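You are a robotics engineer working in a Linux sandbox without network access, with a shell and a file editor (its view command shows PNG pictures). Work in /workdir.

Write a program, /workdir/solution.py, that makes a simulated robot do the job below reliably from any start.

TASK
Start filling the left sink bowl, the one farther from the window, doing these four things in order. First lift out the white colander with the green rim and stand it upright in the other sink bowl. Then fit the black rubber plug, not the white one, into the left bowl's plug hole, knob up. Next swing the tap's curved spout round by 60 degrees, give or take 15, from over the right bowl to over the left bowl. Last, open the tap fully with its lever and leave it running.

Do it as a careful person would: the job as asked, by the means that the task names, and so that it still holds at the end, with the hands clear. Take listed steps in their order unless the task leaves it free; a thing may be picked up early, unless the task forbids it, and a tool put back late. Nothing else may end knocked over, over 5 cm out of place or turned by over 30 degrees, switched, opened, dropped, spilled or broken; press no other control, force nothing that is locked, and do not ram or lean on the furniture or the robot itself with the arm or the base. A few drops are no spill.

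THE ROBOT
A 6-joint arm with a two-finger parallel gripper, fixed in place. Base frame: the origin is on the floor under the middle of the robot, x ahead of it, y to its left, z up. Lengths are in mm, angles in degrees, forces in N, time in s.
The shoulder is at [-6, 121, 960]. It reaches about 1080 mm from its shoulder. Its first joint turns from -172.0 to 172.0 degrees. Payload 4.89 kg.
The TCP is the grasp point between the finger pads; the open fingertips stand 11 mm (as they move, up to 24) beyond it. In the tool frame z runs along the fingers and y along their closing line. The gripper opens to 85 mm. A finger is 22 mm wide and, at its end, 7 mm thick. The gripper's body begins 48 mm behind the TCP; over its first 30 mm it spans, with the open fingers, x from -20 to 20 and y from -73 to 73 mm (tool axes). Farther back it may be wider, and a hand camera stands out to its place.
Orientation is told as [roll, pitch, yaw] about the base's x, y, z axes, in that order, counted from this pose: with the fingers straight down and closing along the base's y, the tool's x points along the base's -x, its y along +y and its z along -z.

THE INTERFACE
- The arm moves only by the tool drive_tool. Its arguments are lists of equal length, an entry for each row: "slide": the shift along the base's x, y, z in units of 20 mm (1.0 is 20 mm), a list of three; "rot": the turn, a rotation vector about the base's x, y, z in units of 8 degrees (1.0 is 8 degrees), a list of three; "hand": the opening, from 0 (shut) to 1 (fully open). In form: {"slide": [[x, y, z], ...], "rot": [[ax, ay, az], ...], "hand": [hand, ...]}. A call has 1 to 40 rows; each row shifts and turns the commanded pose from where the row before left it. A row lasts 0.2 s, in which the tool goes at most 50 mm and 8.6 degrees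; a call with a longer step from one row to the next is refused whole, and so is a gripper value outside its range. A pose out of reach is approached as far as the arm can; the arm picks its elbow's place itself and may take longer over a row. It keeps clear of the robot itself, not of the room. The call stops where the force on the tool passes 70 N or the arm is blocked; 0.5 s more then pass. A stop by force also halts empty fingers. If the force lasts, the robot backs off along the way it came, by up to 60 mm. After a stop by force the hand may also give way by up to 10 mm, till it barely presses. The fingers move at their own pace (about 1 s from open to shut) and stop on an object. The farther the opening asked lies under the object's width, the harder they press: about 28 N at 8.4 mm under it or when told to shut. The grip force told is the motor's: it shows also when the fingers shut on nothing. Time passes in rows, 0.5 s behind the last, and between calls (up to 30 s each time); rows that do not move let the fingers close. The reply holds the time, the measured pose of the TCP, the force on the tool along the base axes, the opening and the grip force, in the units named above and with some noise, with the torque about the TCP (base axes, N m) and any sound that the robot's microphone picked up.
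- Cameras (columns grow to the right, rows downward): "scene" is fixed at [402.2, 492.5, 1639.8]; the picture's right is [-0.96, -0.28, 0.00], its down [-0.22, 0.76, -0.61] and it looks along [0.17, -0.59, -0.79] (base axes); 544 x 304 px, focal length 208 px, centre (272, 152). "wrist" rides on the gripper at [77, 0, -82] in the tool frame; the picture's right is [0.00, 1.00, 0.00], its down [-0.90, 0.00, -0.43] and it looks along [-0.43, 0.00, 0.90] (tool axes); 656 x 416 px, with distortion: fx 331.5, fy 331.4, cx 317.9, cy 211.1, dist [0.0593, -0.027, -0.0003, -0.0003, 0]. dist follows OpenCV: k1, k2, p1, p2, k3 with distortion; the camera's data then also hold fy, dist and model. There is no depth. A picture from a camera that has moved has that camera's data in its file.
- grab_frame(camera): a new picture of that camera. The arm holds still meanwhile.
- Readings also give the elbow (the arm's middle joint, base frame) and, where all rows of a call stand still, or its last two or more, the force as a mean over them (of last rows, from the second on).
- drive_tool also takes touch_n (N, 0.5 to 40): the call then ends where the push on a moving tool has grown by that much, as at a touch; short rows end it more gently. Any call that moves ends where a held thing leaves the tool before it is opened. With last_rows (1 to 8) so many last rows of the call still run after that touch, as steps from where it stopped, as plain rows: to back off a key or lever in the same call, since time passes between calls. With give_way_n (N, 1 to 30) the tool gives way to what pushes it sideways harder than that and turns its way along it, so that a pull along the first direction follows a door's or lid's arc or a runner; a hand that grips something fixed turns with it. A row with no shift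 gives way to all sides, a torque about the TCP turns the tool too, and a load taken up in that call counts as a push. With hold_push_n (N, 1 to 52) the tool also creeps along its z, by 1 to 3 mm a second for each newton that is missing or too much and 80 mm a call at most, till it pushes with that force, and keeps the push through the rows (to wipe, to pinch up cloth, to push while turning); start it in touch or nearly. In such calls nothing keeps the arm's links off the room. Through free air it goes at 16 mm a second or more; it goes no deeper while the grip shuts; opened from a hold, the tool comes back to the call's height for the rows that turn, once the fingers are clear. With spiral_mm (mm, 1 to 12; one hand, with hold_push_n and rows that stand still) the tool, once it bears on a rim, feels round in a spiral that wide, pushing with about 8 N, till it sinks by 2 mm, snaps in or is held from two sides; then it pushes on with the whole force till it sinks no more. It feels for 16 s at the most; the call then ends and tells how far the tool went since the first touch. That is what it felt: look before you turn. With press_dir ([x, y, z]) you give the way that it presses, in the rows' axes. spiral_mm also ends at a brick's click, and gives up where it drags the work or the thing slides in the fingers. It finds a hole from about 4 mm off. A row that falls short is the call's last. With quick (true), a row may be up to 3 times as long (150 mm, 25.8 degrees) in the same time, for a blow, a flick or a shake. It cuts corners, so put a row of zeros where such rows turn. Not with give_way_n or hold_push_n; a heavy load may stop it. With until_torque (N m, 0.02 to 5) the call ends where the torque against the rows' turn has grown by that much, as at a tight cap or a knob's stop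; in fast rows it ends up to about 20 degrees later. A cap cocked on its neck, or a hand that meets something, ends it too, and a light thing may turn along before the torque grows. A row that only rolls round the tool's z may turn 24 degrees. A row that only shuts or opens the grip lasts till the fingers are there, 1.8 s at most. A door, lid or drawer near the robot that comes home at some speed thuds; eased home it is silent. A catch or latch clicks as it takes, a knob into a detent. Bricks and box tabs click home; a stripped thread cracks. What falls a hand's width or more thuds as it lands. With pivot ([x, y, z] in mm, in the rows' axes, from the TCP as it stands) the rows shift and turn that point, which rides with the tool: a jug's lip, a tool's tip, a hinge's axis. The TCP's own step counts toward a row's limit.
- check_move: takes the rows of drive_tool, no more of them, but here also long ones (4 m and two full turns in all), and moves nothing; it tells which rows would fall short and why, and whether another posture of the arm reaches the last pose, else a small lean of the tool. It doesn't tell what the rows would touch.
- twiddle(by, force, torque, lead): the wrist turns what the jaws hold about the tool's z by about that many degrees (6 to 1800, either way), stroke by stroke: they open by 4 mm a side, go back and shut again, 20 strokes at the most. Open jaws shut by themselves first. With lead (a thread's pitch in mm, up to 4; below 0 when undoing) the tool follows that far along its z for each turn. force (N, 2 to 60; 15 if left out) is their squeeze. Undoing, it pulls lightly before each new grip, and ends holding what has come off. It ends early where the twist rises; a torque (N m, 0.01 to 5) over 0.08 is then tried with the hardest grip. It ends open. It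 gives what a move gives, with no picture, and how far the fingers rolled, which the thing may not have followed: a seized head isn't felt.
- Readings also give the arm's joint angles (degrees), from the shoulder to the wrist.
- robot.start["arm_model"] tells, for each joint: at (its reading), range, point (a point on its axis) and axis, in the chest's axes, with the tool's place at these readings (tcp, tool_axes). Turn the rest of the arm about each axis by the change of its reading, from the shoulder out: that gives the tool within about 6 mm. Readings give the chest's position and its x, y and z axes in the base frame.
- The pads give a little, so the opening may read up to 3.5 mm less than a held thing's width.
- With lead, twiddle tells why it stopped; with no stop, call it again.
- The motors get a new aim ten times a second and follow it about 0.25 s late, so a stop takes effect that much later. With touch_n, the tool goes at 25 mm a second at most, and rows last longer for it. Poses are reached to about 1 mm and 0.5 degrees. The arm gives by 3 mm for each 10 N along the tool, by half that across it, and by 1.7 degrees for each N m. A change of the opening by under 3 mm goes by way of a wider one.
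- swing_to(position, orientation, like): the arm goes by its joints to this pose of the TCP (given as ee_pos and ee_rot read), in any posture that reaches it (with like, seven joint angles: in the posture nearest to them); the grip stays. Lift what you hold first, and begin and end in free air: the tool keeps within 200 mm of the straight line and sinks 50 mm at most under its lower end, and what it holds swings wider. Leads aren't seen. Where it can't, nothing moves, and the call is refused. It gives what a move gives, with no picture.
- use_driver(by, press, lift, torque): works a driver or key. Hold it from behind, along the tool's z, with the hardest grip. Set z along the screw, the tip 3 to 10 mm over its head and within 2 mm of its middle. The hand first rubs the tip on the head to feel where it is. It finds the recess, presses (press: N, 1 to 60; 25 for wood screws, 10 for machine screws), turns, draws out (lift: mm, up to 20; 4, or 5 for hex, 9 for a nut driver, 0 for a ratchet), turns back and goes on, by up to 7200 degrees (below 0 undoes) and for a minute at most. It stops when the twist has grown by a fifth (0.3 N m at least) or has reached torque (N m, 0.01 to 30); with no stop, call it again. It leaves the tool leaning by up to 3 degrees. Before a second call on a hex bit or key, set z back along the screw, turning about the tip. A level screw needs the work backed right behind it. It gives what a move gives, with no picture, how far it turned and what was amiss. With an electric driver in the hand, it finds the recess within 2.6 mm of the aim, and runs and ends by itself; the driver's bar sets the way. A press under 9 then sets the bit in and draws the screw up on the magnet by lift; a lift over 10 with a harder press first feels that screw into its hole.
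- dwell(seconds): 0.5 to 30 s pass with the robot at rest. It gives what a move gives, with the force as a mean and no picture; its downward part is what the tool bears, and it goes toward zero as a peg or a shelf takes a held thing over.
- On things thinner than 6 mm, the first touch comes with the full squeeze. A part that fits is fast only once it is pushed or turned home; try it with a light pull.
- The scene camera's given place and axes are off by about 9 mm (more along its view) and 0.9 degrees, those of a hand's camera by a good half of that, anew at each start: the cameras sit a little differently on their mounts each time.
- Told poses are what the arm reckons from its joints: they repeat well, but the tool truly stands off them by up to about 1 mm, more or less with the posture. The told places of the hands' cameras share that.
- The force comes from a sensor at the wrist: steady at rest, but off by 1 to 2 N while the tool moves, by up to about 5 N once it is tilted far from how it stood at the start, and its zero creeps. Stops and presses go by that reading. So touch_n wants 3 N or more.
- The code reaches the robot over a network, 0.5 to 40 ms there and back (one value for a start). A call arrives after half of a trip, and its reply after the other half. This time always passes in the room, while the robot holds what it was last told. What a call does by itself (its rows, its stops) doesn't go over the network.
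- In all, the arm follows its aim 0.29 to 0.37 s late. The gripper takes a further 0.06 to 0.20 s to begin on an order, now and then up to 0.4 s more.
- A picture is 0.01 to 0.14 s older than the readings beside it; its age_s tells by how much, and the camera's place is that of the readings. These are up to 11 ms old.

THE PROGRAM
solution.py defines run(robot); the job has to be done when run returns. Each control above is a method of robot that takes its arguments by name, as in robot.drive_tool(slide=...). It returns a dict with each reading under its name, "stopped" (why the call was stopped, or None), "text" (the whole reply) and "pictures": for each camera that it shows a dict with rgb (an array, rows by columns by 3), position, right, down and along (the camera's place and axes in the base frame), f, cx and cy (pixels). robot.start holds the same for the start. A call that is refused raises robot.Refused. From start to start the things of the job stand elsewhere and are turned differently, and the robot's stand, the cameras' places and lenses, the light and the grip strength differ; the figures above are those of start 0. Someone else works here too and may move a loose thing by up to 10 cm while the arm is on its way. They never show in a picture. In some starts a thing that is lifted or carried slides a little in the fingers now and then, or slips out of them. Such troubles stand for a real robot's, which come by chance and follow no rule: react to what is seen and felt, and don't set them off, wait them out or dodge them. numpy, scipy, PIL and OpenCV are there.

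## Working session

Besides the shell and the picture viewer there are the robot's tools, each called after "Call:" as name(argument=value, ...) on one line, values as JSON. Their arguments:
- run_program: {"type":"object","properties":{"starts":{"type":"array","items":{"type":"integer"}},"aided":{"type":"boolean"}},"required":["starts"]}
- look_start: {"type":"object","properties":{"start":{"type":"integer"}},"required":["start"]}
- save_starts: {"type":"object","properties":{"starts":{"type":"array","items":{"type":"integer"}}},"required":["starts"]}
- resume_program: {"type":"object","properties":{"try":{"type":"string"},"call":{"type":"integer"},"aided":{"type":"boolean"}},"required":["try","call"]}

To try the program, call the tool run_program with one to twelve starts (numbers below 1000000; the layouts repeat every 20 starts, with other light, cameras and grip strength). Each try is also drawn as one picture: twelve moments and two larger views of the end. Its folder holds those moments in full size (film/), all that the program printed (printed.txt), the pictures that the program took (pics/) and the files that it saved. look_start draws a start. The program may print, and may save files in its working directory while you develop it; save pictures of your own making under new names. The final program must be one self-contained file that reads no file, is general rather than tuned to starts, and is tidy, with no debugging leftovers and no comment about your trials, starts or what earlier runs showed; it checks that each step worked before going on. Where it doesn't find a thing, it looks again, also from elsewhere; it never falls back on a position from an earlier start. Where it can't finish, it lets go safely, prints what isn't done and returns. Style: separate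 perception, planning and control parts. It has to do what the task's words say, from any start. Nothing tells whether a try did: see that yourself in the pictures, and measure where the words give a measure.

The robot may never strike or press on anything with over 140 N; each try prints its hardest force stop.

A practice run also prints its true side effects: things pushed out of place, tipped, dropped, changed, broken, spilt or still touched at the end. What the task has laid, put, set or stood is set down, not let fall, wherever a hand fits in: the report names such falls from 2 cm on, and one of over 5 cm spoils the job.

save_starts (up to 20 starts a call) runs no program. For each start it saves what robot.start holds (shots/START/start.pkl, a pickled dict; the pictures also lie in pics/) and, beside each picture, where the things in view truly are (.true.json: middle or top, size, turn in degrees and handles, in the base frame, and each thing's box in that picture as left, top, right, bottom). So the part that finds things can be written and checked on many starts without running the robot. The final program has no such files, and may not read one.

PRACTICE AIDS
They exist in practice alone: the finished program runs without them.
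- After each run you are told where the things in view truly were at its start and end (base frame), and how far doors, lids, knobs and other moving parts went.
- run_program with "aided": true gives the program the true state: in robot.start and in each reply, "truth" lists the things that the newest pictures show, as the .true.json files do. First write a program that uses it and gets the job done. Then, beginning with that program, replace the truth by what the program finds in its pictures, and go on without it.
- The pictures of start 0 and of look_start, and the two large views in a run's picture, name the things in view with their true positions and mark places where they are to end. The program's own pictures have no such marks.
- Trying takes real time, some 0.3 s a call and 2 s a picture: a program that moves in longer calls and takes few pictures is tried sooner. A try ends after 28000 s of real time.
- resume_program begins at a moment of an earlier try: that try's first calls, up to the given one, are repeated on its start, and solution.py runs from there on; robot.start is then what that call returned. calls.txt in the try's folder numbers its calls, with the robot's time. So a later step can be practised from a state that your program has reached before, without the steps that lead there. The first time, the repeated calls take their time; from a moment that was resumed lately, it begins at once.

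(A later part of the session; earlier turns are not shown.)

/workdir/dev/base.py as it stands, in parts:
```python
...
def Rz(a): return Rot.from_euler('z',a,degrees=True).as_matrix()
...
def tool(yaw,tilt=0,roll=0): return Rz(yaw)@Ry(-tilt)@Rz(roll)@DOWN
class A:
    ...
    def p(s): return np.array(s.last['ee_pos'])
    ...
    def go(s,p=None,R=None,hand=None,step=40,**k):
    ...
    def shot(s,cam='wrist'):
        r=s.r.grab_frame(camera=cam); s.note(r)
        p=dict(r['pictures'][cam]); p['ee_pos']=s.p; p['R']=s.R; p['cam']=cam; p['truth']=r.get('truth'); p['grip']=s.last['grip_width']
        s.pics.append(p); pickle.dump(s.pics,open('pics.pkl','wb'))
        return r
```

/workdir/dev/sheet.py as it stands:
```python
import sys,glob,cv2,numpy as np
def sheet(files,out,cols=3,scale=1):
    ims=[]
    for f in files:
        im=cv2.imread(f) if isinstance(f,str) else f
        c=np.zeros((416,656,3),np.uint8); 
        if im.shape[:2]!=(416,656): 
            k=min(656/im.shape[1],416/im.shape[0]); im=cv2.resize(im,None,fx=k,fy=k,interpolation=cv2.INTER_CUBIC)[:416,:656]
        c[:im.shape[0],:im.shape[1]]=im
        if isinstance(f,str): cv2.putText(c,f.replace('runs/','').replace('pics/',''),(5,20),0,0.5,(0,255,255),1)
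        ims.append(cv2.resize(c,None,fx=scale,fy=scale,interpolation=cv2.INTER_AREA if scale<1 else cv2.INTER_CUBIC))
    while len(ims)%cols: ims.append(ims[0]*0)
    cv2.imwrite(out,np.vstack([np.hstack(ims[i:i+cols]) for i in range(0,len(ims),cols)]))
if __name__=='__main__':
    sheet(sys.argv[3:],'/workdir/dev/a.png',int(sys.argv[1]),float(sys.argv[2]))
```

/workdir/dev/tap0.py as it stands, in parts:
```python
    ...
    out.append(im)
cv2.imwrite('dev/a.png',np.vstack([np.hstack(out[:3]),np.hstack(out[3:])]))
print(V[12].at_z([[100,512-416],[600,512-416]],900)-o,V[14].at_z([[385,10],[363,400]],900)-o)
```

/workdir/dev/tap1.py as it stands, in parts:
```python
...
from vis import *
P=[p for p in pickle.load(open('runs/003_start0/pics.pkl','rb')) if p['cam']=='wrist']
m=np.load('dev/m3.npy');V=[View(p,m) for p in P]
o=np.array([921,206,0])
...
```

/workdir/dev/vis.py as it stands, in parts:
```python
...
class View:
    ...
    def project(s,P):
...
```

```bash
cd /workdir; cat > dev/col0.py <<'E'
import sys;sys.path.insert(0,'dev')
from vis import *
P=[p for p in pickle.load(open('runs/003_start0/pics.pkl','rb')) if p['cam']=='wrist']
m=np.load('dev/m3.npy');V=[View(p,m) for p in P]
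def sect(v,c,rs,zs,k,step):
    d=np.array(c)-v.p[:2];d/=np.linalg.norm(d);e=np.array([d[1],-d[0]])
    Z,R=np.meshgrid(np.arange(zs[1],zs[0],-1/k),np.arange(-rs,rs,1/k),indexing='ij')
    uv=v.project(np.stack([c[0]+R*e[0],c[1]+R*e[1],Z],-1)).astype(np.float32)
    im=cv2.remap(v.rgb,uv[...,0],uv[...,1],cv2.INTER_CUBIC)[:,:,::-1];im=(255*(im/255.)**.55).astype(np.uint8).copy()
    for z in range(zs[0],zs[1],step):
        cv2.putText(im,str(z),(0,(zs[1]-z)*k),0,.4,(0,255,0))
        for r in range(-rs,rs,step): cv2.circle(im,((r+rs)*k,(zs[1]-z)*k),1,(0,255,0) if r else (0,0,255),-1)
    return im
a=sect(V[13],(365.5,303),45,(880,940),10,5);b=sect(V[14],(724,350),90,(740,860),5,10);c=sect(V[7],(724,350),90,(740,860),5,10);d=sect(V[12],(724,350),90,(740,860),5,10)
cv2.imwrite('dev/a.png',np.vstack([np.hstack([a,b]),np.hstack([c,d])]))
E
python3 dev/col0.py
```

```text
(no output)
```

View /workdir/dev/a.png

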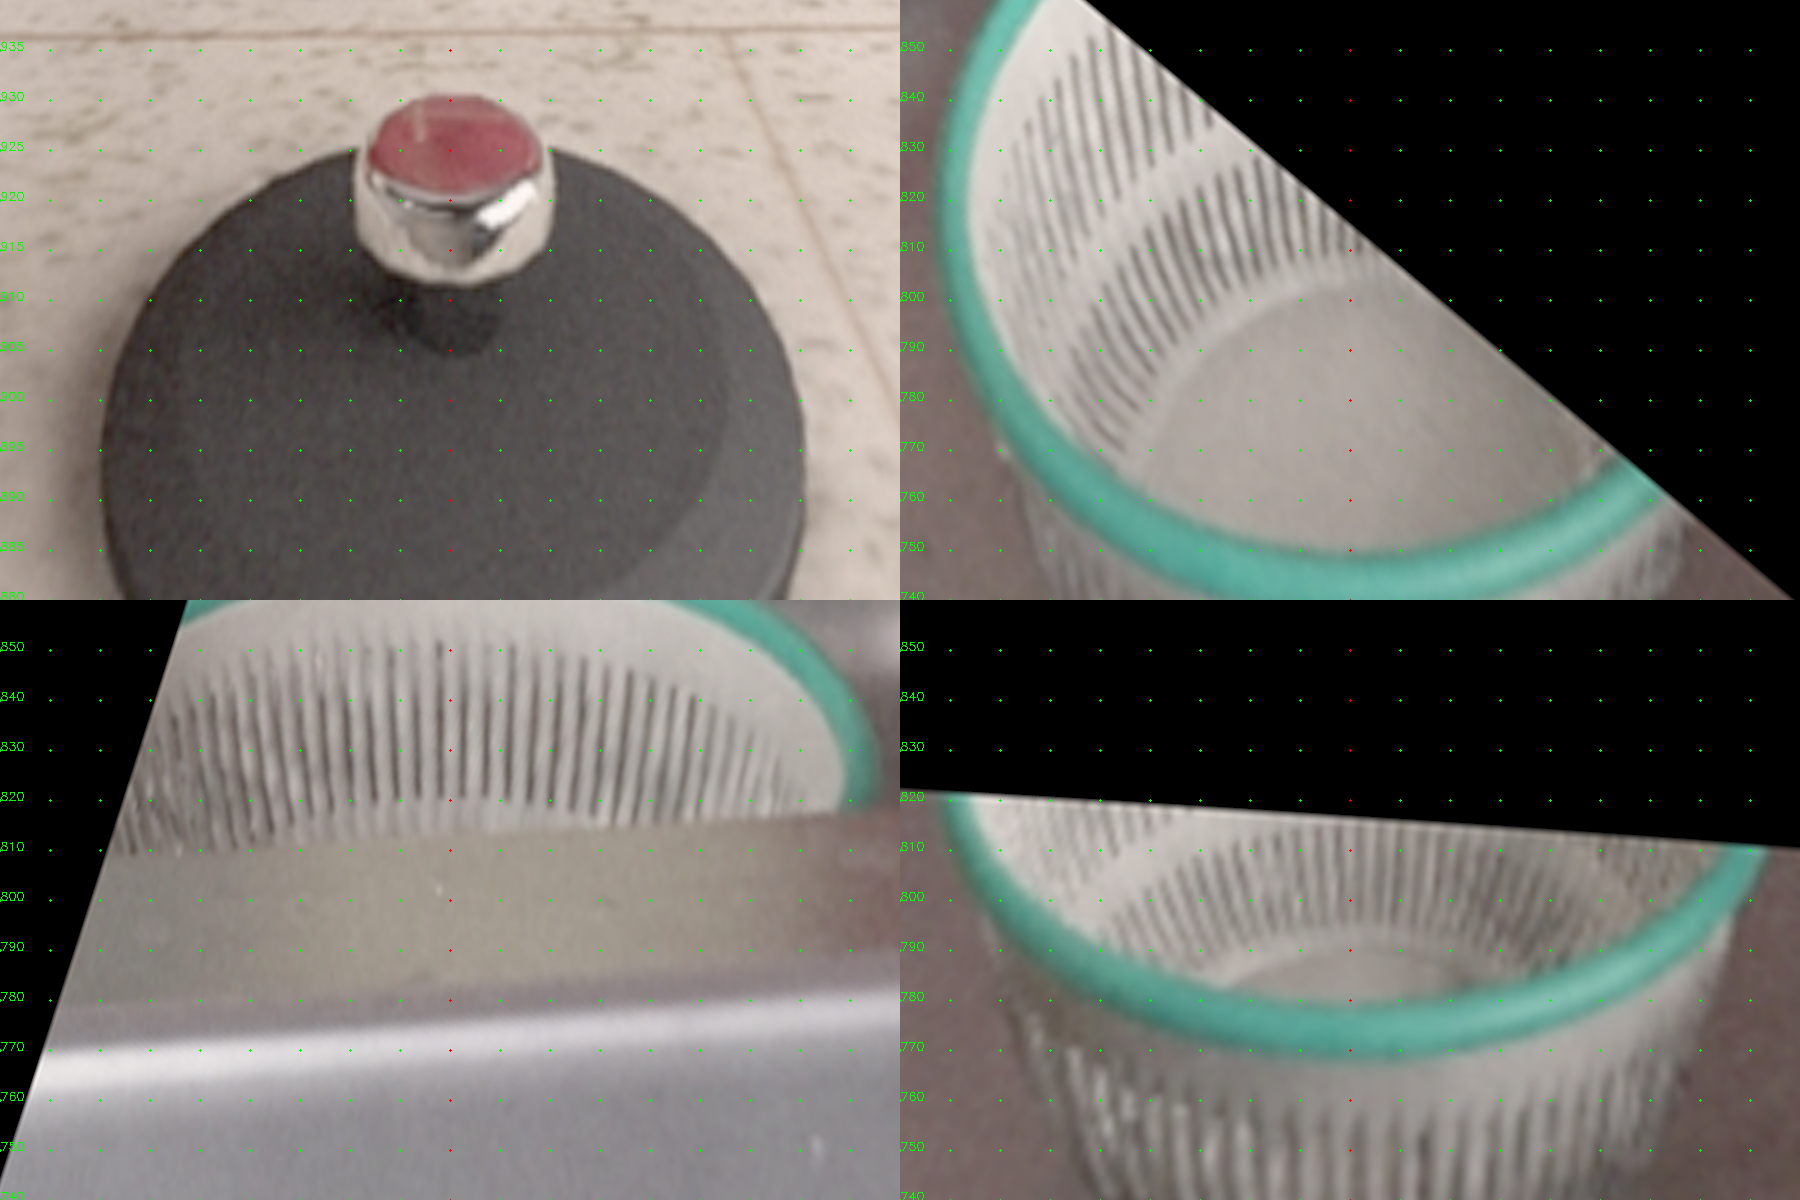

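```bash
cd /workdir; cat dev/base.py > solution.py; cat >> solution.py <<'E'
def run(robot):
    a=A(robot); T=a.T
    yaw=T['right sink bowl']['yaw']+90; yaw=(yaw+180)%360-180; S=Rz(yaw); o=np.array(T['tap spout']['pivot']); o[2]=0
    W=lambda *p:o+S@np.array(p,float)
    c=S.T@(np.array(T['colander']['centre'])-o); pl=np.array(T['sink plug']['centre'])
    R=tool(yaw,12,-90)
    a.go(W(-350,c[1],1100),R,hand=.5)
    g=W(c[0]-75,c[1],836); zt=R[:,2]
    a.go(g-60*zt,R); a.shot(); a.shot('scene')
    a.go(g,R,step=10,touch_n=6)
    a.go(g,R,hand=0); a.go(); a.shot()
    a.go(g+[0,0,30],R,step=10); a.shot()
    print(robot.dwell(seconds=.5)['text'])
    a.go(W(-290,c[1],1010),R,step=25); a.shot(); a.shot('scene')
    a.go(W(-290,-152,1010),R,step=25)
    a.go(W(-265,-152,850),R,step=25); a.shot(); a.shot('scene')
    r=a.go(W(-265,-152,825),R,step=2,touch_n=4); print(r['text'])
    a.go(hand=.45); a.go(a.p-60*zt,R,step=20); a.go(W(-320,-152,1050),R); a.shot()
    R=tool(yaw,0)
    a.go(W(-250,157,1000),R,hand=1); a.shot()
    a.go(W(-170,157,880),R,hand=1); a.shot()
    R=tool(yaw,20);zt=R[:,2]
    a.go(W(-190,157,840),R,hand=1); a.shot()
    a.go(W(-250,157,1020),R,hand=.5)
    g=pl+[0,0,7.5]-19*zt
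    a.go(g+[0,0,70],R); a.shot()
    a.go(g,R,step=8,touch_n=6); a.shot()
    a.go(g,R,hand=0); a.go(); a.shot()
    a.go(g+[0,0,50],R,step=10); a.shot()
    h=W(-154,157,749+20.5)-19*zt
    a.go([h[0],h[1],990],R,step=25); a.shot()
    a.go(h+[0,0,25],R,step=25); a.shot(); a.shot('scene')
    r=a.go(h+[0,0,-20],R,step=2,touch_n=8); a.shot();print(r['text'])
    a.go(hand=.5); a.go(h+[0,0,80],R); a.shot()
    a.go(W(-300,100,1080),R)
    def sp(az,back=0):
        Rr=tool(yaw+az-180,50); return W(163*np.cos(np.radians(az)),163*np.sin(np.radians(az)),1107)-back*Rr[:,2],Rr
    a.go(*sp(217.4,120),hand=.8); a.shot()
    a.go(*sp(217.4,50)); a.shot()
    a.go(*sp(217.4,4),step=10,touch_n=6)
    a.go(hand=.2); a.go(); a.shot()
    for az in np.linspace(217.4,158.4,9)[1:]: a.go(*sp(az,4),step=8)
    a.shot()
    a.go(hand=.7); a.go(*sp(158.4,100)); a.shot();a.shot('scene')
    R=tool(yaw+7,52);zt=R[:,2];xt=R[:,0]
    w=W(-21,-82,982)
    g=w+22*xt-10*zt
    a.go(W(-250,-100,1120),R,hand=1); a.shot()
    a.go(g-60*zt,R); a.shot()
    a.go(hand=0)
    a.go(g,R,step=10,touch_n=6); a.shot(); a.shot('scene')
    ax=np.array([-.953,-.115,-.28]);ax=S@ax/np.linalg.norm(ax);pv=W(-23.6,-7,989)
    for ang in range(0,44,4):
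        ww=pv+Rot.from_rotvec(ax*ang,degrees=True).apply(w-pv)
        r=a.go(ww+14*xt-10*zt,R,step=3,touch_n=15); print(ang,a.T['tap lever']['now'],[l for l in r['text'].split('\n') if 'ound' in l or 'hear' in l])
        if np.linalg.norm(r['contact_force'])>20: break
    print(r['text'])
    a.shot(); a.shot('scene')
    a.go(a.p+10*xt,R); a.go(a.p-70*zt,R,step=20);a.go(hand=1); a.shot()
    r=a.go(W(-330,-30,1100),tool(yaw+10,25)); a.shot(); a.shot('scene'); print(r['text'])
E
```

```text
(no output)
```

Call:
run_program(starts=[0], aided=true)

```text
start 0: the program ran to its end; ended at 109 s after 97 calls; force stops 0; side effects: none; picture: runs/004_start0/film.png
truly, at the start (base frame, mm): colander middle [724.0, 350.0, 797.0], turned -90.0 degrees; right sink bowl top [737.0, 54.0, 755.0], turned -90.0 degrees; sink plug middle [365.0, 303.0, 913.0], turned -128.0 degrees; left plug hole top [767.0, 363.0, 749.0], turned -90.0 degrees; tap spout middle [859.0, 158.0, 1091.0], turned to 62.0 degrees (shut 0.0, open 62.0); tap lever middle [898.0, 185.0, 994.0], turned to -0.0 degrees (shut 0.0, open 28.0)
truly, at the end (base frame, mm): colander middle [730.0, 53.0, 797.0], turned -90.0 degrees; right sink bowl top [737.0, 54.0, 755.0], turned -90.0 degrees; sink plug middle [767.0, 364.0, 762.0], turned -128.0 degrees; left plug hole top [767.0, 363.0, 749.0], turned -90.0 degrees; tap spout middle [848.0, 235.0, 1091.0], turned to 3.1 degrees (shut 0.0, open 62.0); tap lever middle [895.0, 189.0, 1000.0], turned to 28.0 degrees (shut 0.0, open 28.0); sink plug middle [410.0, -36.0, 913.0], turned -90.0 degrees; white plate middle [838.0, -138.0, 999.0], turned -83.0 degrees; knitted scrubber middle [1018.0, 192.0, 1006.0];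 scouring pad middle [1017.0, 240.0, 995.0]
truly, parts that move: tap spout turns from 0 (shut) to 62 (open) degrees: 62 at the start, 3.1 to 62 on the way, 3.1 at the end; tap lever turns from 0 (shut) to 28 (open) degrees: -0 at the start, -0 to 28 on the way, 28 at the end
3] w 0.0 18.5 None [-3.2, 36.3, 0.0, 91.3, 178.8, 81.9, -6.3]
12 15.6 []
go [877.7 122.8 997.1] -> [878.1, 122.8, 997.4] [0.1, -51.8, 6.9] F [-2.4, -1.0, -2.9] [0.05, -0.2, 0.06] w 0.0 17.8 None [-3.2, 35.7, 0.0, 91.4, 178.4, 82.0, -6.3]
16 19.9 []
go [ 876.1  123.9 1002. ] -> [876.0, 124.0, 1002.7] [0.2, -52.3, 6.8] F [-1.4, -0.6, -2.1] [0.01, -0.18, 0.0] w 0.0 18.2 None [-3.1, 35.1, 0.0, 91.8, 178.9, 81.9, -6.1]
20 24.0 []
go [ 874.5  125.4 1006.7] -> [874.4, 125.7, 1005.5] [0.2, -52.2, 6.8] F [-2.5, -2.4, -3.1] [0.09, -0.24, 0.09] w 0.0 18.3 None [-3.0, 34.7, 0.0, 92.0, 178.5, 82.1, -6.0]
24 26.2 []
go [ 872.9  127.2 1011.4] -> [872.9, 126.3, 1008.1] [-0.7, -51.4, 7.4] F [-2.4, -3.6, -9.7] [0.04, -0.18, 0.05] w 0.0 18.5 None [-2.7, 34.2, 0.0, 91.7, 177.0, 82.8, -6.4]
28 28.0 []
go [ 871.4  129.3 1015.9] -> [871.5, 126.9, 1009.5] [0.2, -50.9, 6.3] F [-5.8, -9.6, -20.6] [-0.02, -0.02, -0.07] w 0.0 18.7 None [-2.6, 33.8, 0.0, 91.8, 176.2, 82.9, -5.6]
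32 28.0 []
t: 102.4
ee_pos: [871.5, 126.9, 1009.5]
ee_rot: [0.2, -50.9, 6.3]
contact_force: [-5.8, -9.6, -20.6]
ft_torque: [-0.02, -0.02, -0.07]
grip_width: 0.0
finger_force: 18.7
joint angles: [-2.6, 33.8, 0.0, 91.8, 176.2, 82.9, -5.6]
elbow: [297.1, -3.9, 1313.1]
joints allow a turn about the tool's z of: [180.0, -170.0]
chest position: [0.3, -0.2, 959.8]
chest axes: [[1.0, 0.0, -0.0004], [0.0, 1.0, 0.0002], [0.0004, -0.0002, 1.0]]
go [ 865.4  126.1 1001.6] -> [865.8, 129.1, 1011.7] [-0.1, -53.6, 7.6] F [-2.0, -2.4, -4.3] [0.08, -0.26, 0.05] w 0.0 18.1 None [-2.8, 33.6, 0.0, 93.8, 180.6, 81.8, -6.2]
go [ 811.1  122.4 1054.8] -> [811.0, 122.6, 1054.7] [-0.3, -52.1, 7.3] F [-1.2, -0.3, -0.5] [0.01, -0.15, 0.01] w 0.0 18.3 None [-3.5, 23.7, 0.0, 101.3, 176.6, 81.8, -6.7]
go [ 811.   122.6 1054.7] -> [810.6, 122.5, 1054.8] [0.2, -52.0, 6.9] F [-1.0, 0.2, -0.9] [-0.04, -0.17, -0.03] w 85.1 0.1 None [-3.6, 23.6, 0.0, 101.3, 176.4, 81.5, -6.5]
go [ 591.  176. 1100.] -> [590.7, 175.9, 1100.4] [0.0, -25.2, 10.2] F [0.2, -0.2, -0.9] [0.04, -0.02, 0.01] w 85.1 0.0 None [3.1, -4.1, 0.0, 109.9, 130.8, 87.0, -6.4]
t: 108.7
ee_pos: [590.7, 175.9, 1100.4]
ee_rot: [0.0, -25.2, 10.2]
contact_force: [0.2, -0.2, -0.9]
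ft_torque: [0.04, -0.02, 0.01]
grip_width: 85.1
finger_force: 0.0
joint angles: [3.1, -4.1, 0.0, 109.9, 130.8, 87.0, -6.4]
elbow: [28.9, 5.0, 1383.9]
joints allow a turn about the tool's z of: [180.0, -160.0]
chest position: [0.0, -0.0, 959.8]
chest axes: [[1.0, 0.0001, 0.0], [-0.0001, 1.0, 0.0], [0.0, 0.0, 1.0]]
```

```bash
cd /workdir; grep -v -E "^(chest|joint|elbow|ee_|t:|ft_|finger|grip)" runs/004_start0/printed.txt | sed -E 's/ \[[-0-9., ]*\]$//' | head -64; python3 dev/sheet.py 4 0.75 $(ls runs/004_start0/pics/*.png | sed -n 3,22p); cp dev/a.png dev/b.png;  python3 dev/sheet.py 4 0.75 $(ls runs/004_start0/pics/*.png | sed -n 23,42p)
```

```text
go [ 571.  350. 1100.] -> [570.8, 350.0, 1099.7] [11.8, 0.0, -90.0] F [-0.8, -0.4, -0.5] [0.04, -0.14, 0.0] w 42.5 0.1 None
go [636.5 350.  894.7] -> [637.0, 350.1, 894.8] [12.2, -0.1, -90.0] F [-0.6, 0.0, -0.1] [-0.01, -0.09, 0.0] w 42.5 0.1 None
go [649. 350. 836.] -> [648.7, 350.0, 835.4] [12.2, -0.1, -90.0] F [-0.8, 0.2, 0.1] [-0.03, -0.11, 0.01] w 42.5 0.1 None
go [649. 350. 836.] -> [649.0, 350.2, 837.6] [12.2, 0.2, -90.0] F [-1.2, 0.5, 3.0] [-0.1, -0.27, -0.01] w 3.0 23.3 None
go [649.  350.2 837.6] -> [649.0, 350.1, 837.5] [12.2, 0.2, -90.0] F [-0.7, 0.8, 2.9] [-0.14, -0.25, -0.01] w 3.0 23.1 None
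go [649. 350. 866.] -> [648.3, 350.0, 865.3] [11.6, -0.2, -90.0] F [-1.3, 0.1, -1.5] [0.0, -0.14, -0.01] w 3.0 22.9 None
contact_force:
mean force:
go [ 631.  350. 1010.] -> [631.4, 349.6, 1009.9] [12.2, 0.1, -89.9] F [-1.2, -0.1, -1.5] [0.03, -0.13, 0.0] w 3.0 23.4 None
go [ 631.   54. 1010.] -> [631.6, 54.3, 1009.7] [11.8, -0.2, -90.3] F [-1.2, 0.0, -1.0] [-0.01, -0.12, 0.0] w 3.0 23.2 None
go [656.  54. 850.] -> [655.7, 54.7, 850.0] [12.0, 0.0, -89.8] F [-0.9, -0.2, -0.3] [0.01, -0.06, 0.02] w 3.0 22.7 None
go [656.  54. 825.] -> [655.6, 53.9, 838.7] [12.4, 0.1, -89.8] F [-1.6, -0.4, 1.0] [0.07, -0.21, 0.01] w 3.0 23.0 stopped in row 9: the force on the tool changed by as much as was asked; the commanded pose now lies on the row's line, as far along as the tool got
contact_force:
stopped in row 9: the force on the tool changed by as much as was asked; the commanded pose now lies on the row's line, as far along as the tool got
go [655.6  53.9 838.7] -> [655.7, 53.9, 838.7] [11.9, 0.0, -89.8] F [-0.8, 0.0, -0.3] [0.01, -0.11, 0.0] w 38.1 0.0 None
go [643.2  53.9 897.4] -> [643.5, 53.8, 897.9] [12.0, 0.0, -90.3] F [-0.8, -0.3, 0.0] [0.04, -0.11, 0.0] w 38.1 0.0 None
go [ 601.   54. 1050.] -> [600.7, 54.3, 1049.4] [12.3, 0.5, -89.8] F [-0.8, -0.5, -0.1] [0.05, -0.1, 0.01] w 38.1 0.1 None
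go [ 671.  363. 1000.] -> [671.7, 362.9, 999.7] [-0.3, -0.3, 0.3] F [-0.1, 0.0, -0.1] [0.02, -0.03, 0.0] w 84.7 0.1 None
go [751. 363. 880.] -> [751.3, 363.0, 880.6] [0.2, 0.0, -0.3] F [-1.0, -0.8, -0.3] [0.11, -0.16, 0.01] w 84.7 0.0 None
go [731. 363. 840.] -> [730.5, 362.7, 840.4] [-0.2, -19.8, 0.2] F [-0.8, 0.4, -0.6] [-0.06, -0.13, -0.01] w 84.7 0.0 None
go [ 671.  363. 1020.] -> [670.6, 362.8, 1018.9] [-0.1, -20.3, -0.3] F [-1.3, -0.4, -1.3] [0.05, -0.23, 0.01] w 42.5 0.1 None
go [ 358.5  303.  1008.4] -> [359.1, 303.2, 1008.5] [0.3, -20.2, 0.0] F [-0.5, 0.3, -0.4] [-0.05, -0.08, 0.0] w 42.5 0.0 None
go [358.5 303.  938.4] -> [358.5, 303.3, 938.8] [0.0, -19.5, 0.0] F [-1.8, -0.1, 0.1] [0.0, -0.24, 0.02] w 42.5 0.0 None
go [358.5 303.  938.4] -> [358.4, 303.1, 938.8] [-0.2, -20.1, 0.1] F [-0.7, 0.7, 0.2] [-0.11, -0.08, -0.03] w 20.7 27.8 None
go [358.4 303.1 938.8] -> [358.4, 303.1, 938.8] [-0.2, -20.1, 0.1] F [-0.7, 0.5, 0.4] [-0.09, -0.08, -0.03] w 20.7 27.9 None
go [358.5 303.  988.4] -> [357.9, 302.9, 987.9] [0.2, -20.0, -0.1] F [-1.3, 0.1, -1.1] [-0.02, -0.22, -0.01] w 20.7 27.8 None
go [760.5 363.  990. ] -> [761.2, 362.0, 989.3] [0.2, -19.9, -0.1] F [-0.9, -0.3, -0.5] [0.0, -0.12, 0.01] w 20.7 27.8 None
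go [760.5 363.  812.4] -> [760.0, 363.9, 813.2] [-0.3, -20.1, 0.1] F [-0.7, -1.1, -0.7] [0.13, -0.13, 0.07] w 20.7 27.9 None
go [760.5 363.  767.4] -> [760.3, 363.8, 787.8] [-0.2, -20.1, 0.0] F [-0.9, 0.6, 0.5] [-0.1, -0.13, -0.01] w 20.7 28.5 stopped in row 17: the force on the tool changed by as much as was asked; the commanded pose now lies on the row's line, as far along as the tool got
contact_force:
stopped in row 17: the force on the tool changed by as much as was asked; the commanded pose now lies on the row's line, as far along as the tool got
go [760.3 363.8 787.8] -> [760.4, 363.8, 787.8] [-0.2, -20.1, 0.1] F [-1.2, 0.9, -0.2] [-0.14, -0.16, -0.02] w 42.9 0.1 None
go [760.5 363.  867.4] -> [760.7, 362.4, 866.9] [0.3, -20.1, -0.1] F [-1.6, -0.9, -0.2] [0.11, -0.23, 0.02] w 42.5 0.1 None
go [ 621.  306. 1080.] -> [619.8, 305.6, 1079.9] [-0.1, -20.3, 0.1] F [-0.9, 0.0, 0.3] [-0.02, -0.09, -0.01] w 42.5 0.0 None
go [ 718.5   51.2 1184.1] -> [718.5, 51.4, 1184.6] [0.0, -49.6, 37.1] F [-1.0, -1.2, -0.1] [0.14, -0.05, 0.08] w 68.8 0.0 None
go [ 761.1   83.7 1139.1] -> [761.5, 83.7, 1138.4] [-0.1, -50.1, 37.7] F [-2.0, -1.4, -1.2] [0.2, -0.26, 0.0] w 68.8 0.1 None
go [ 789.1  105.1 1109.6] -> [789.1, 106.0, 1109.3] [0.0, -50.1, 37.2] F [-3.3, -1.6, -0.2] [0.16, -0.28, -0.04] w 68.8 0.1 None
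go [ 789.1  106.  1109.3] -> [789.1, 105.8, 1109.3] [0.0, -50.1, 37.2] F [-2.8, -1.9, -0.9] [0.15, -0.23, 0.09] w 24.4 21.9 None
go [ 789.1  105.8 1109.3] -> [789.0, 105.8, 1109.3] [0.0, -50.1, 37.2] F [-2.1, -2.1, -0.7] [0.31, -0.35, -0.06] w 24.4 22.3 None
go [ 777.2  122.9 1109.6] -> [777.7, 122.6, 1109.6] [0.0, -49.8, 30.0] F [0.3, -0.6, -1.3] [0.18, -0.33, -0.1] w 24.4 22.7 None
go [ 767.7  142.  1109.6] -> [768.1, 141.5, 1109.5] [0.0, -50.2, 22.5] F [1.4, -1.5, -1.6] [0.13, -0.33, -0.08] w 24.8 22.2 None
go [ 760.8  162.3 1109.6] -> [761.0, 162.1, 1109.5] [0.1, -50.1, 15.2] F [3.1, -2.3, -1.4] [0.13, -0.11, -0.05] w 24.4 22.0 None
go [ 756.5  183.2 1109.6] -> [756.9, 183.2, 1109.7] [0.3, -49.8, 7.8] F [2.8, -2.0, -1.8] [0.08, -0.26, -0.13] w 24.4 22.4 None
go [ 754.9  204.5 1109.6] -> [755.2, 204.4, 1109.7] [-0.2, -49.9, 0.6] F [2.2, -2.3, -2.0] [0.07, -0.29, 0.05] w 24.4 22.2 None
go [ 756.1  225.8 1109.6] -> [755.9, 225.4, 1109.8] [0.1, -49.9, -6.8] F [4.0, -2.3, -1.3] [0.07, -0.17, 0.08] w 24.4 22.7 None
go [ 760.   246.8 1109.6] -> [759.8, 246.8, 1109.8] [-0.2, -50.1, -14.1] F [3.2, -3.6, -1.2] [0.12, -0.24, -0.09] w 24.4 21.9 None
go [ 766.6  267.1 1109.6] -> [766.4, 266.8, 1109.9] [-0.1, -50.0, -21.7] F [1.7, -2.9, -2.1] [-0.12, -0.27, -0.15] w 24.4 22.2 None
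go [ 766.4  266.8 1109.9] -> [766.5, 267.2, 1109.9] [-0.1, -50.0, -21.8] F [-1.1, 0.3, -1.6] [-0.14, -0.27, 0.0] w 59.2 0.0 None
go [ 698.2  294.2 1171.3] -> [697.1, 294.7, 1171.0] [-0.1, -50.0, -21.3] F [-0.8, -1.1, -1.0] [0.02, -0.18, 0.13] w 59.2 0.1 None
go [ 671.  106. 1120.] -> [670.9, 106.3, 1119.8] [0.2, -52.3, 6.9] F [-0.8, -0.4, -1.2] [0.03, -0.17, 0.04] w 85.1 0.0 None
go [ 831.8  115.6 1007.8] -> [832.0, 116.3, 1007.6] [0.0, -51.8, 7.1] F [-1.9, -1.3, -1.1] [0.1, -0.27, 0.12] w 85.1 0.0 None
go [ 832.   116.3 1007.6] -> [831.9, 116.7, 1007.3] [0.0, -51.9, 7.1] F [-1.5, -0.5, -1.7] [0.03, -0.31, 0.02] w 0.0 18.0 None
go [878.7 121.4 970.8] -> [879.1, 120.4, 971.0] [0.0, -51.9, 7.1] F [-1.2, -0.3, -1.4] [0.02, -0.23, 0.0] w 0.0 18.0 None
go [883.6 122.  977.1] -> [882.3, 121.9, 975.9] [0.0, -51.6, 7.0] F [-5.5, -1.4, -4.3] [0.02, -0.35, -0.01] w 0.0 18.6 None
0 0.5
go [882.2 121.7 982.1] -> [881.7, 121.6, 982.5] [0.2, -52.0, 6.9] F [-6.1, -1.5, -4.3] [0.05, -0.25, 0.04] w 0.0 18.3 None
4 6.8
go [880.7 121.7 987.2] -> [881.3, 121.8, 987.6] [-0.5, -52.4, 7.4] F [-5.9, -1.5, -4.8] [0.04, -0.39, 0.01] w 0.0 18.6 None
8 11.7
go [879.2 122.1 992.2] -> [880.0, 121.9, 992.2] [0.1, -51.8, 6.9] F [-4.9, -0.9, -4.5] [0.04, -0.36, 0.03] w 0.0 18.5 None
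12 15.6
go [877.7 122.8 997.1] -> [878.1, 122.8, 997.4] [0.1, -51.8, 6.9] F [-2.4, -1.0, -2.9] [0.05, -0.2, 0.06] w 0.0 17.8 None
16 19.9
go [ 876.1  123.9 1002. ] -> [876.0, 124.0, 1002.7] [0.2, -52.3, 6.8] F [-1.4, -0.6, -2.1] [0.01, -0.18, 0.0] w 0.0 18.2 None
```

View /workdir/dev/b.png

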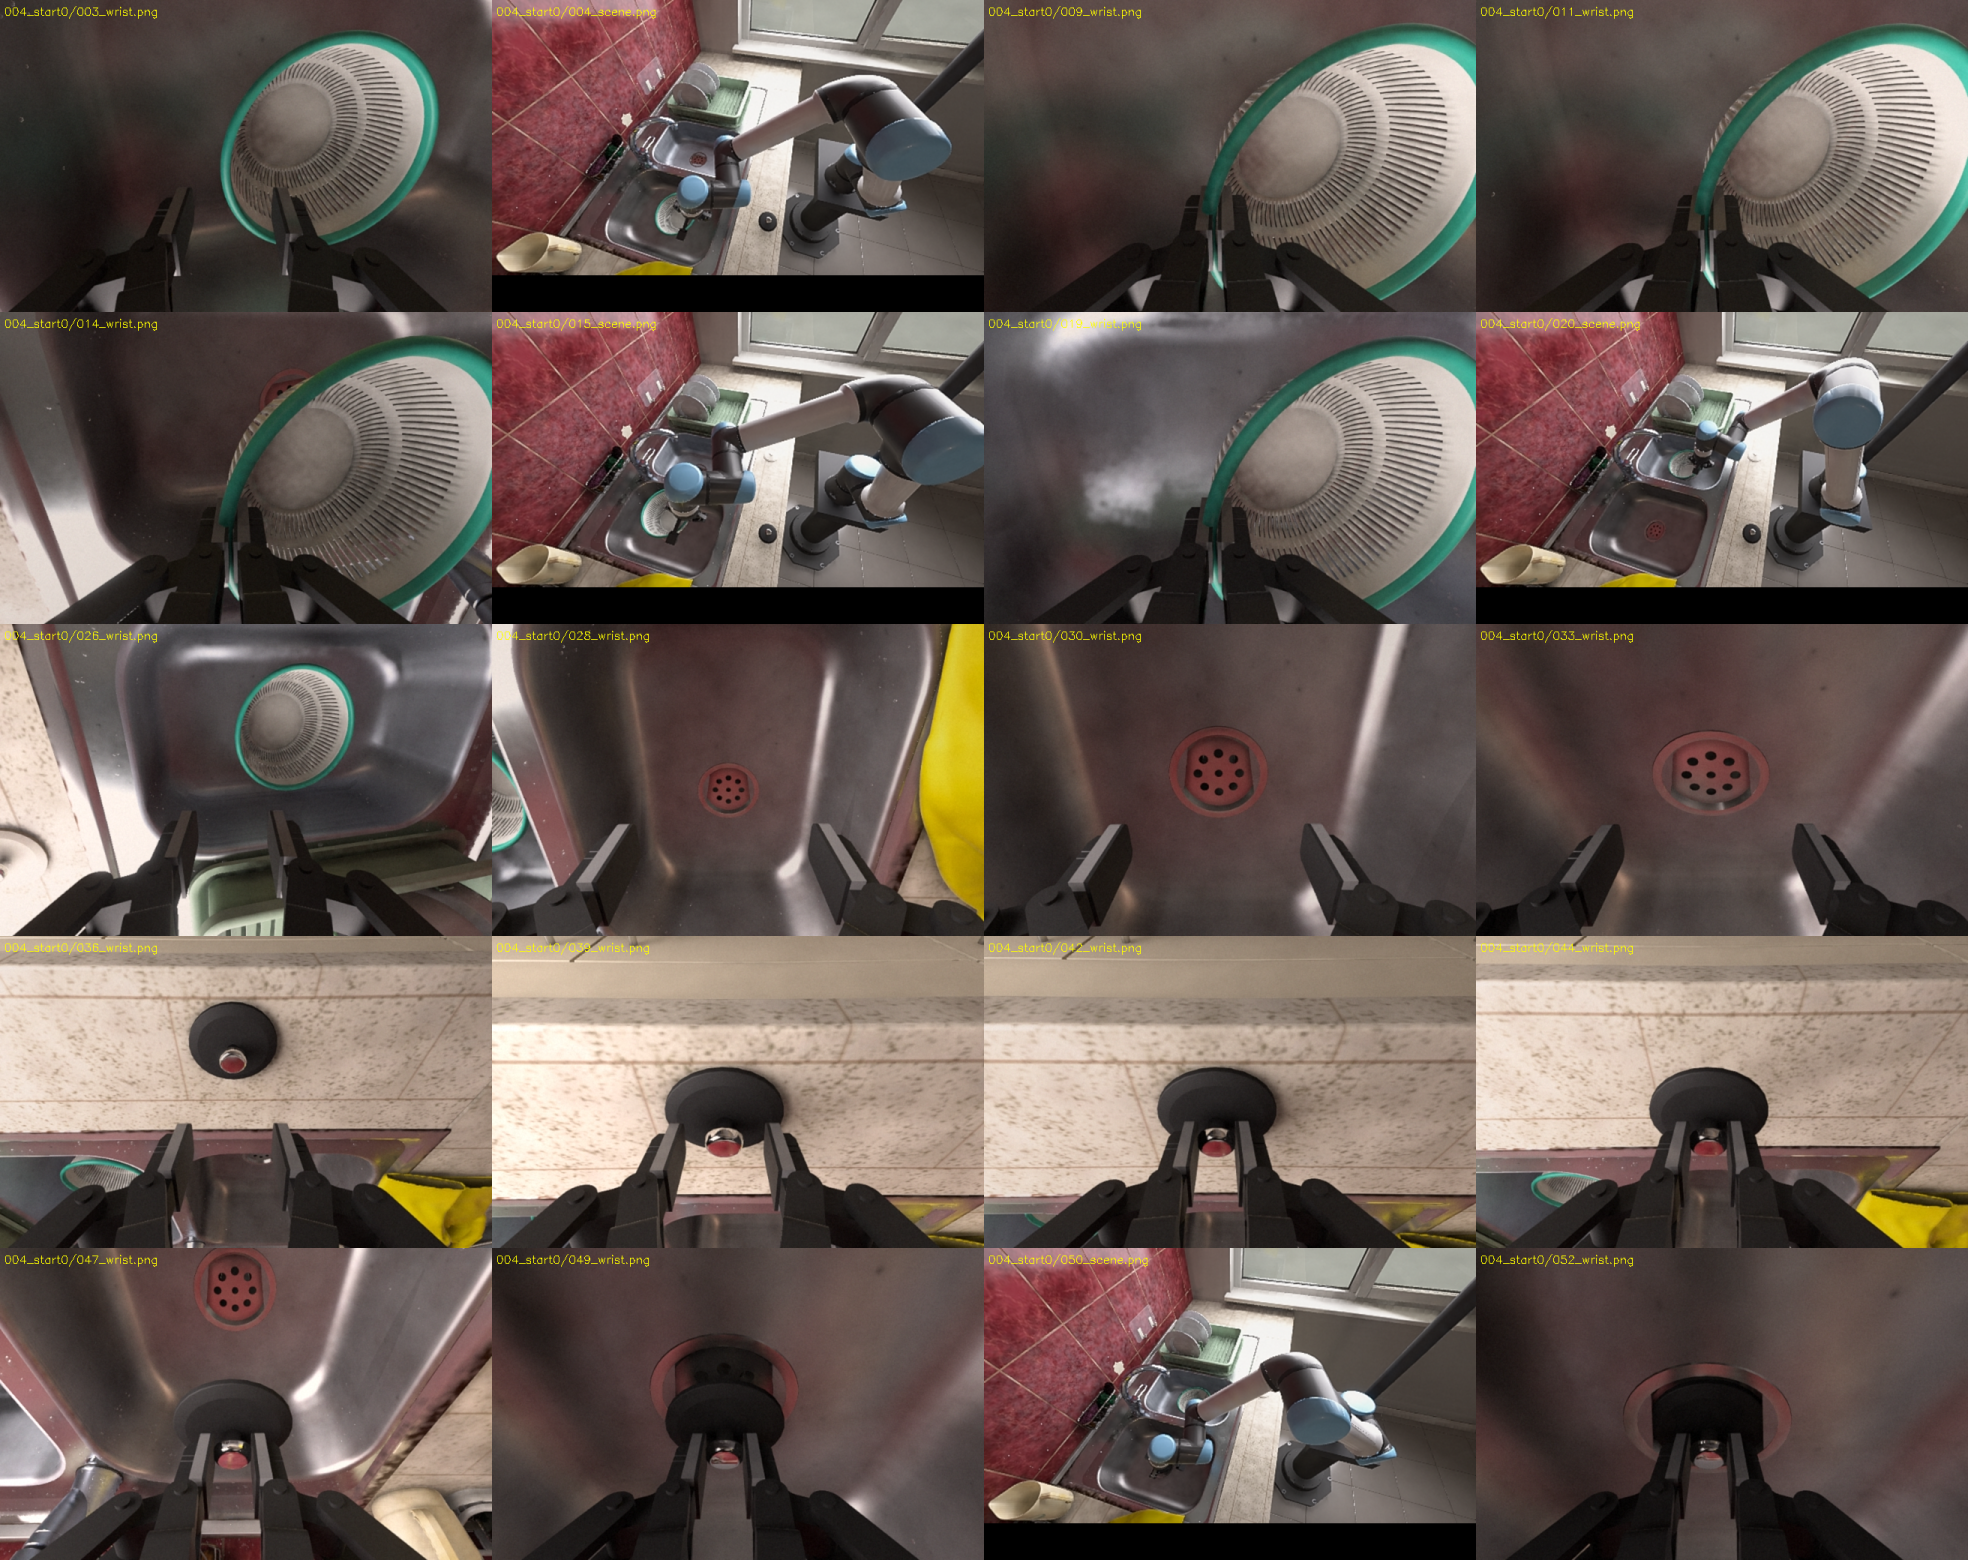

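View /workdir/dev/a.png

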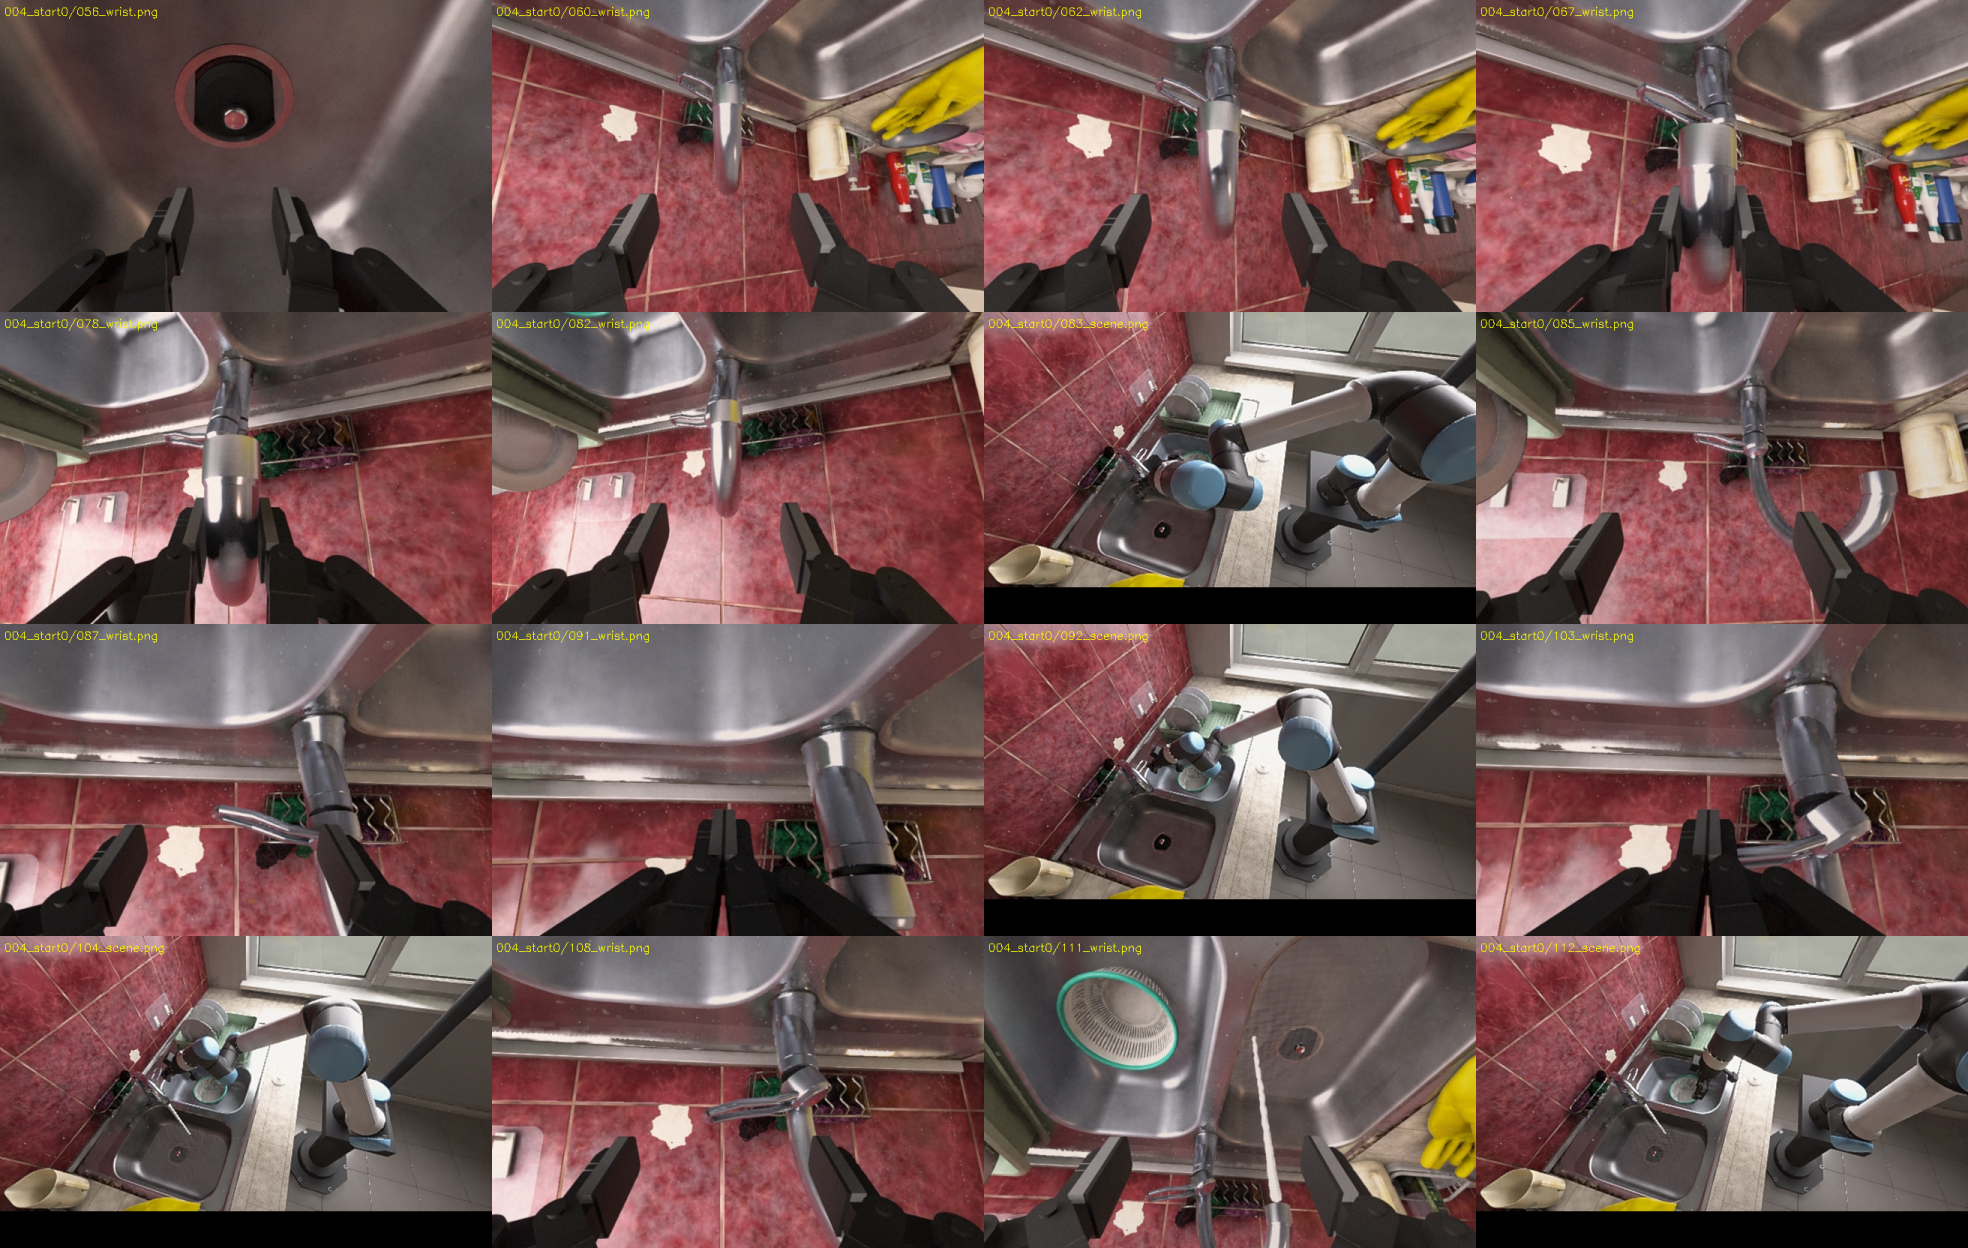

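View /workdir/runs/004_start0/film.png

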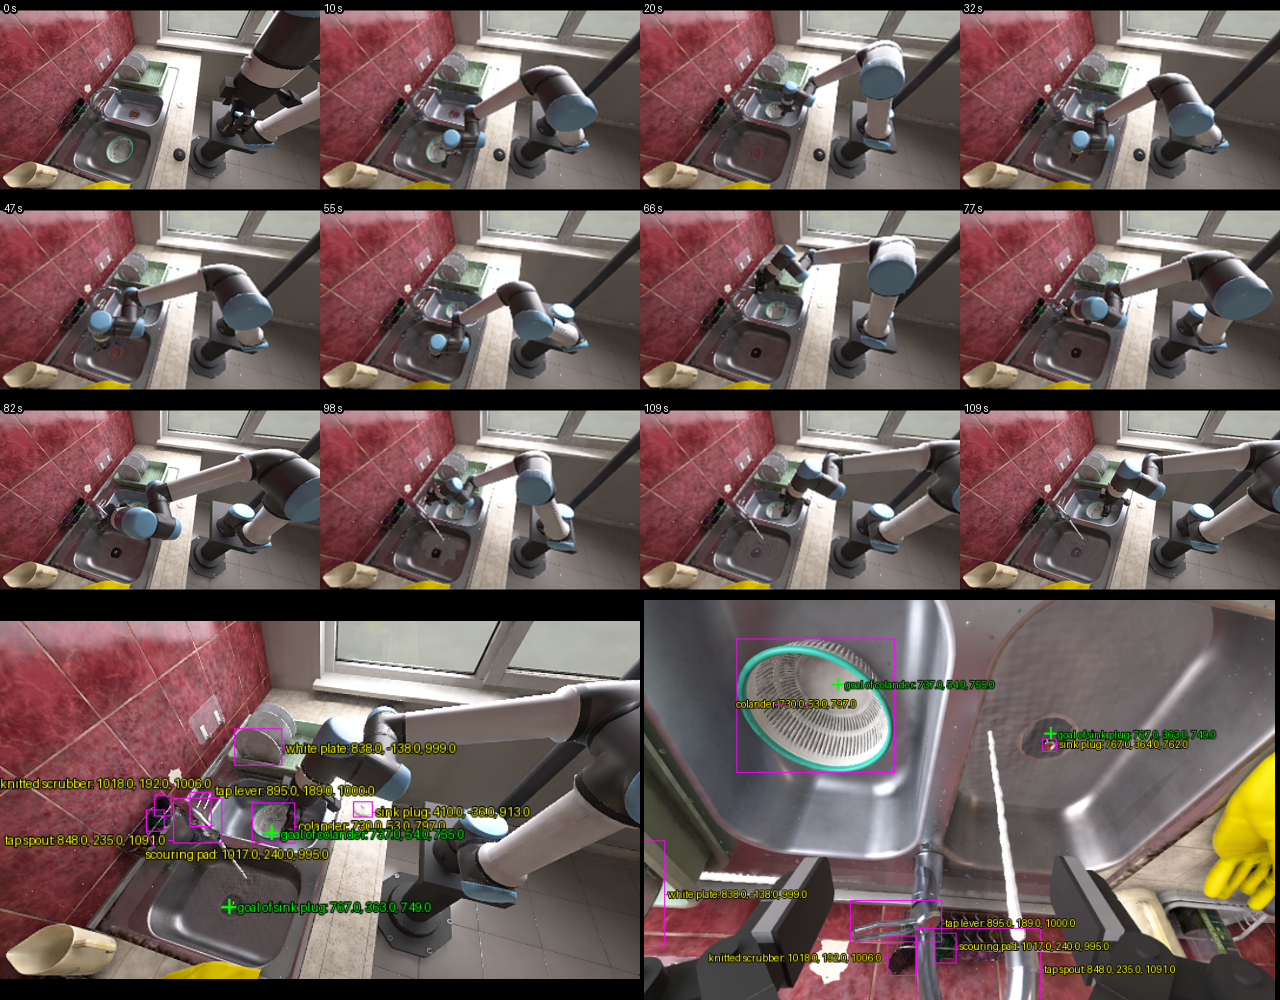

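Call:
save_starts(starts=[20,21,22,23,24,25,26,27,28,29,30,31,32,33,34,35,36,37,38,39])

```text
shots/20: start.pkl, pics/000_scene.true.json, pics/000_wrist.true.json
shots/21: start.pkl, pics/000_scene.true.json, pics/000_wrist.true.json
shots/22: start.pkl, pics/000_scene.true.json, pics/000_wrist.true.json
shots/23: start.pkl, pics/000_scene.true.json, pics/000_wrist.true.json
shots/24: start.pkl, pics/000_scene.true.json, pics/000_wrist.true.json
shots/25: start.pkl, pics/000_scene.true.json, pics/000_wrist.true.json
shots/26: start.pkl, pics/000_scene.true.json, pics/000_wrist.true.json
shots/27: start.pkl, pics/000_scene.true.json, pics/000_wrist.true.json
shots/28: start.pkl, pics/000_scene.true.json, pics/000_wrist.true.json
shots/29: start.pkl, pics/000_scene.true.json, pics/000_wrist.true.json
shots/30: start.pkl, pics/000_scene.true.json, pics/000_wrist.true.json
shots/31: start.pkl, pics/000_scene.true.json, pics/000_wrist.true.json
shots/32: start.pkl, pics/000_scene.true.json, pics/000_wrist.true.json
shots/33: start.pkl, pics/000_scene.true.json, pics/000_wrist.true.json
shots/34: start.pkl, pics/000_scene.true.json, pics/000_wrist.true.json
shots/35: start.pkl, pics/000_scene.true.json, pics/000_wrist.true.json
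shots/36: start.pkl, pics/000_scene.true.json, pics/000_wrist.true.json
shots/37: start.pkl, pics/000_scene.true.json, pics/000_wrist.true.json
shots/38: start.pkl, pics/000_scene.true.json, pics/000_wrist.true.json
shots/39: start.pkl, pics/000_scene.true.json, pics/000_wrist.true.json
```

Call:
save_starts(starts=[40,41,42,43,44,45,46,47,48,49,50,51,52,53,54,55,56,57,58,59])

```text
shots/40: start.pkl, pics/000_scene.true.json, pics/000_wrist.true.json
shots/41: start.pkl, pics/000_scene.true.json, pics/000_wrist.true.json
shots/42: start.pkl, pics/000_scene.true.json, pics/000_wrist.true.json
shots/43: start.pkl, pics/000_scene.true.json, pics/000_wrist.true.json
shots/44: start.pkl, pics/000_scene.true.json, pics/000_wrist.true.json
shots/45: start.pkl, pics/000_scene.true.json, pics/000_wrist.true.json
shots/46: start.pkl, pics/000_scene.true.json, pics/000_wrist.true.json
shots/47: start.pkl, pics/000_scene.true.json, pics/000_wrist.true.json
shots/48: start.pkl, pics/000_scene.true.json, pics/000_wrist.true.json
shots/49: start.pkl, pics/000_scene.true.json, pics/000_wrist.true.json
shots/50: start.pkl, pics/000_scene.true.json, pics/000_wrist.true.json
shots/51: start.pkl, pics/000_scene.true.json, pics/000_wrist.true.json
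shots/52: start.pkl, pics/000_scene.true.json, pics/000_wrist.true.json
shots/53: start.pkl, pics/000_scene.true.json, pics/000_wrist.true.json
shots/54: start.pkl, pics/000_scene.true.json, pics/000_wrist.true.json
shots/55: start.pkl, pics/000_scene.true.json, pics/000_wrist.true.json
shots/56: start.pkl, pics/000_scene.true.json, pics/000_wrist.true.json
shots/57: start.pkl, pics/000_scene.true.json, pics/000_wrist.true.json
shots/58: start.pkl, pics/000_scene.true.json, pics/000_wrist.true.json
shots/59: start.pkl, pics/000_scene.true.json, pics/000_wrist.true.json
```

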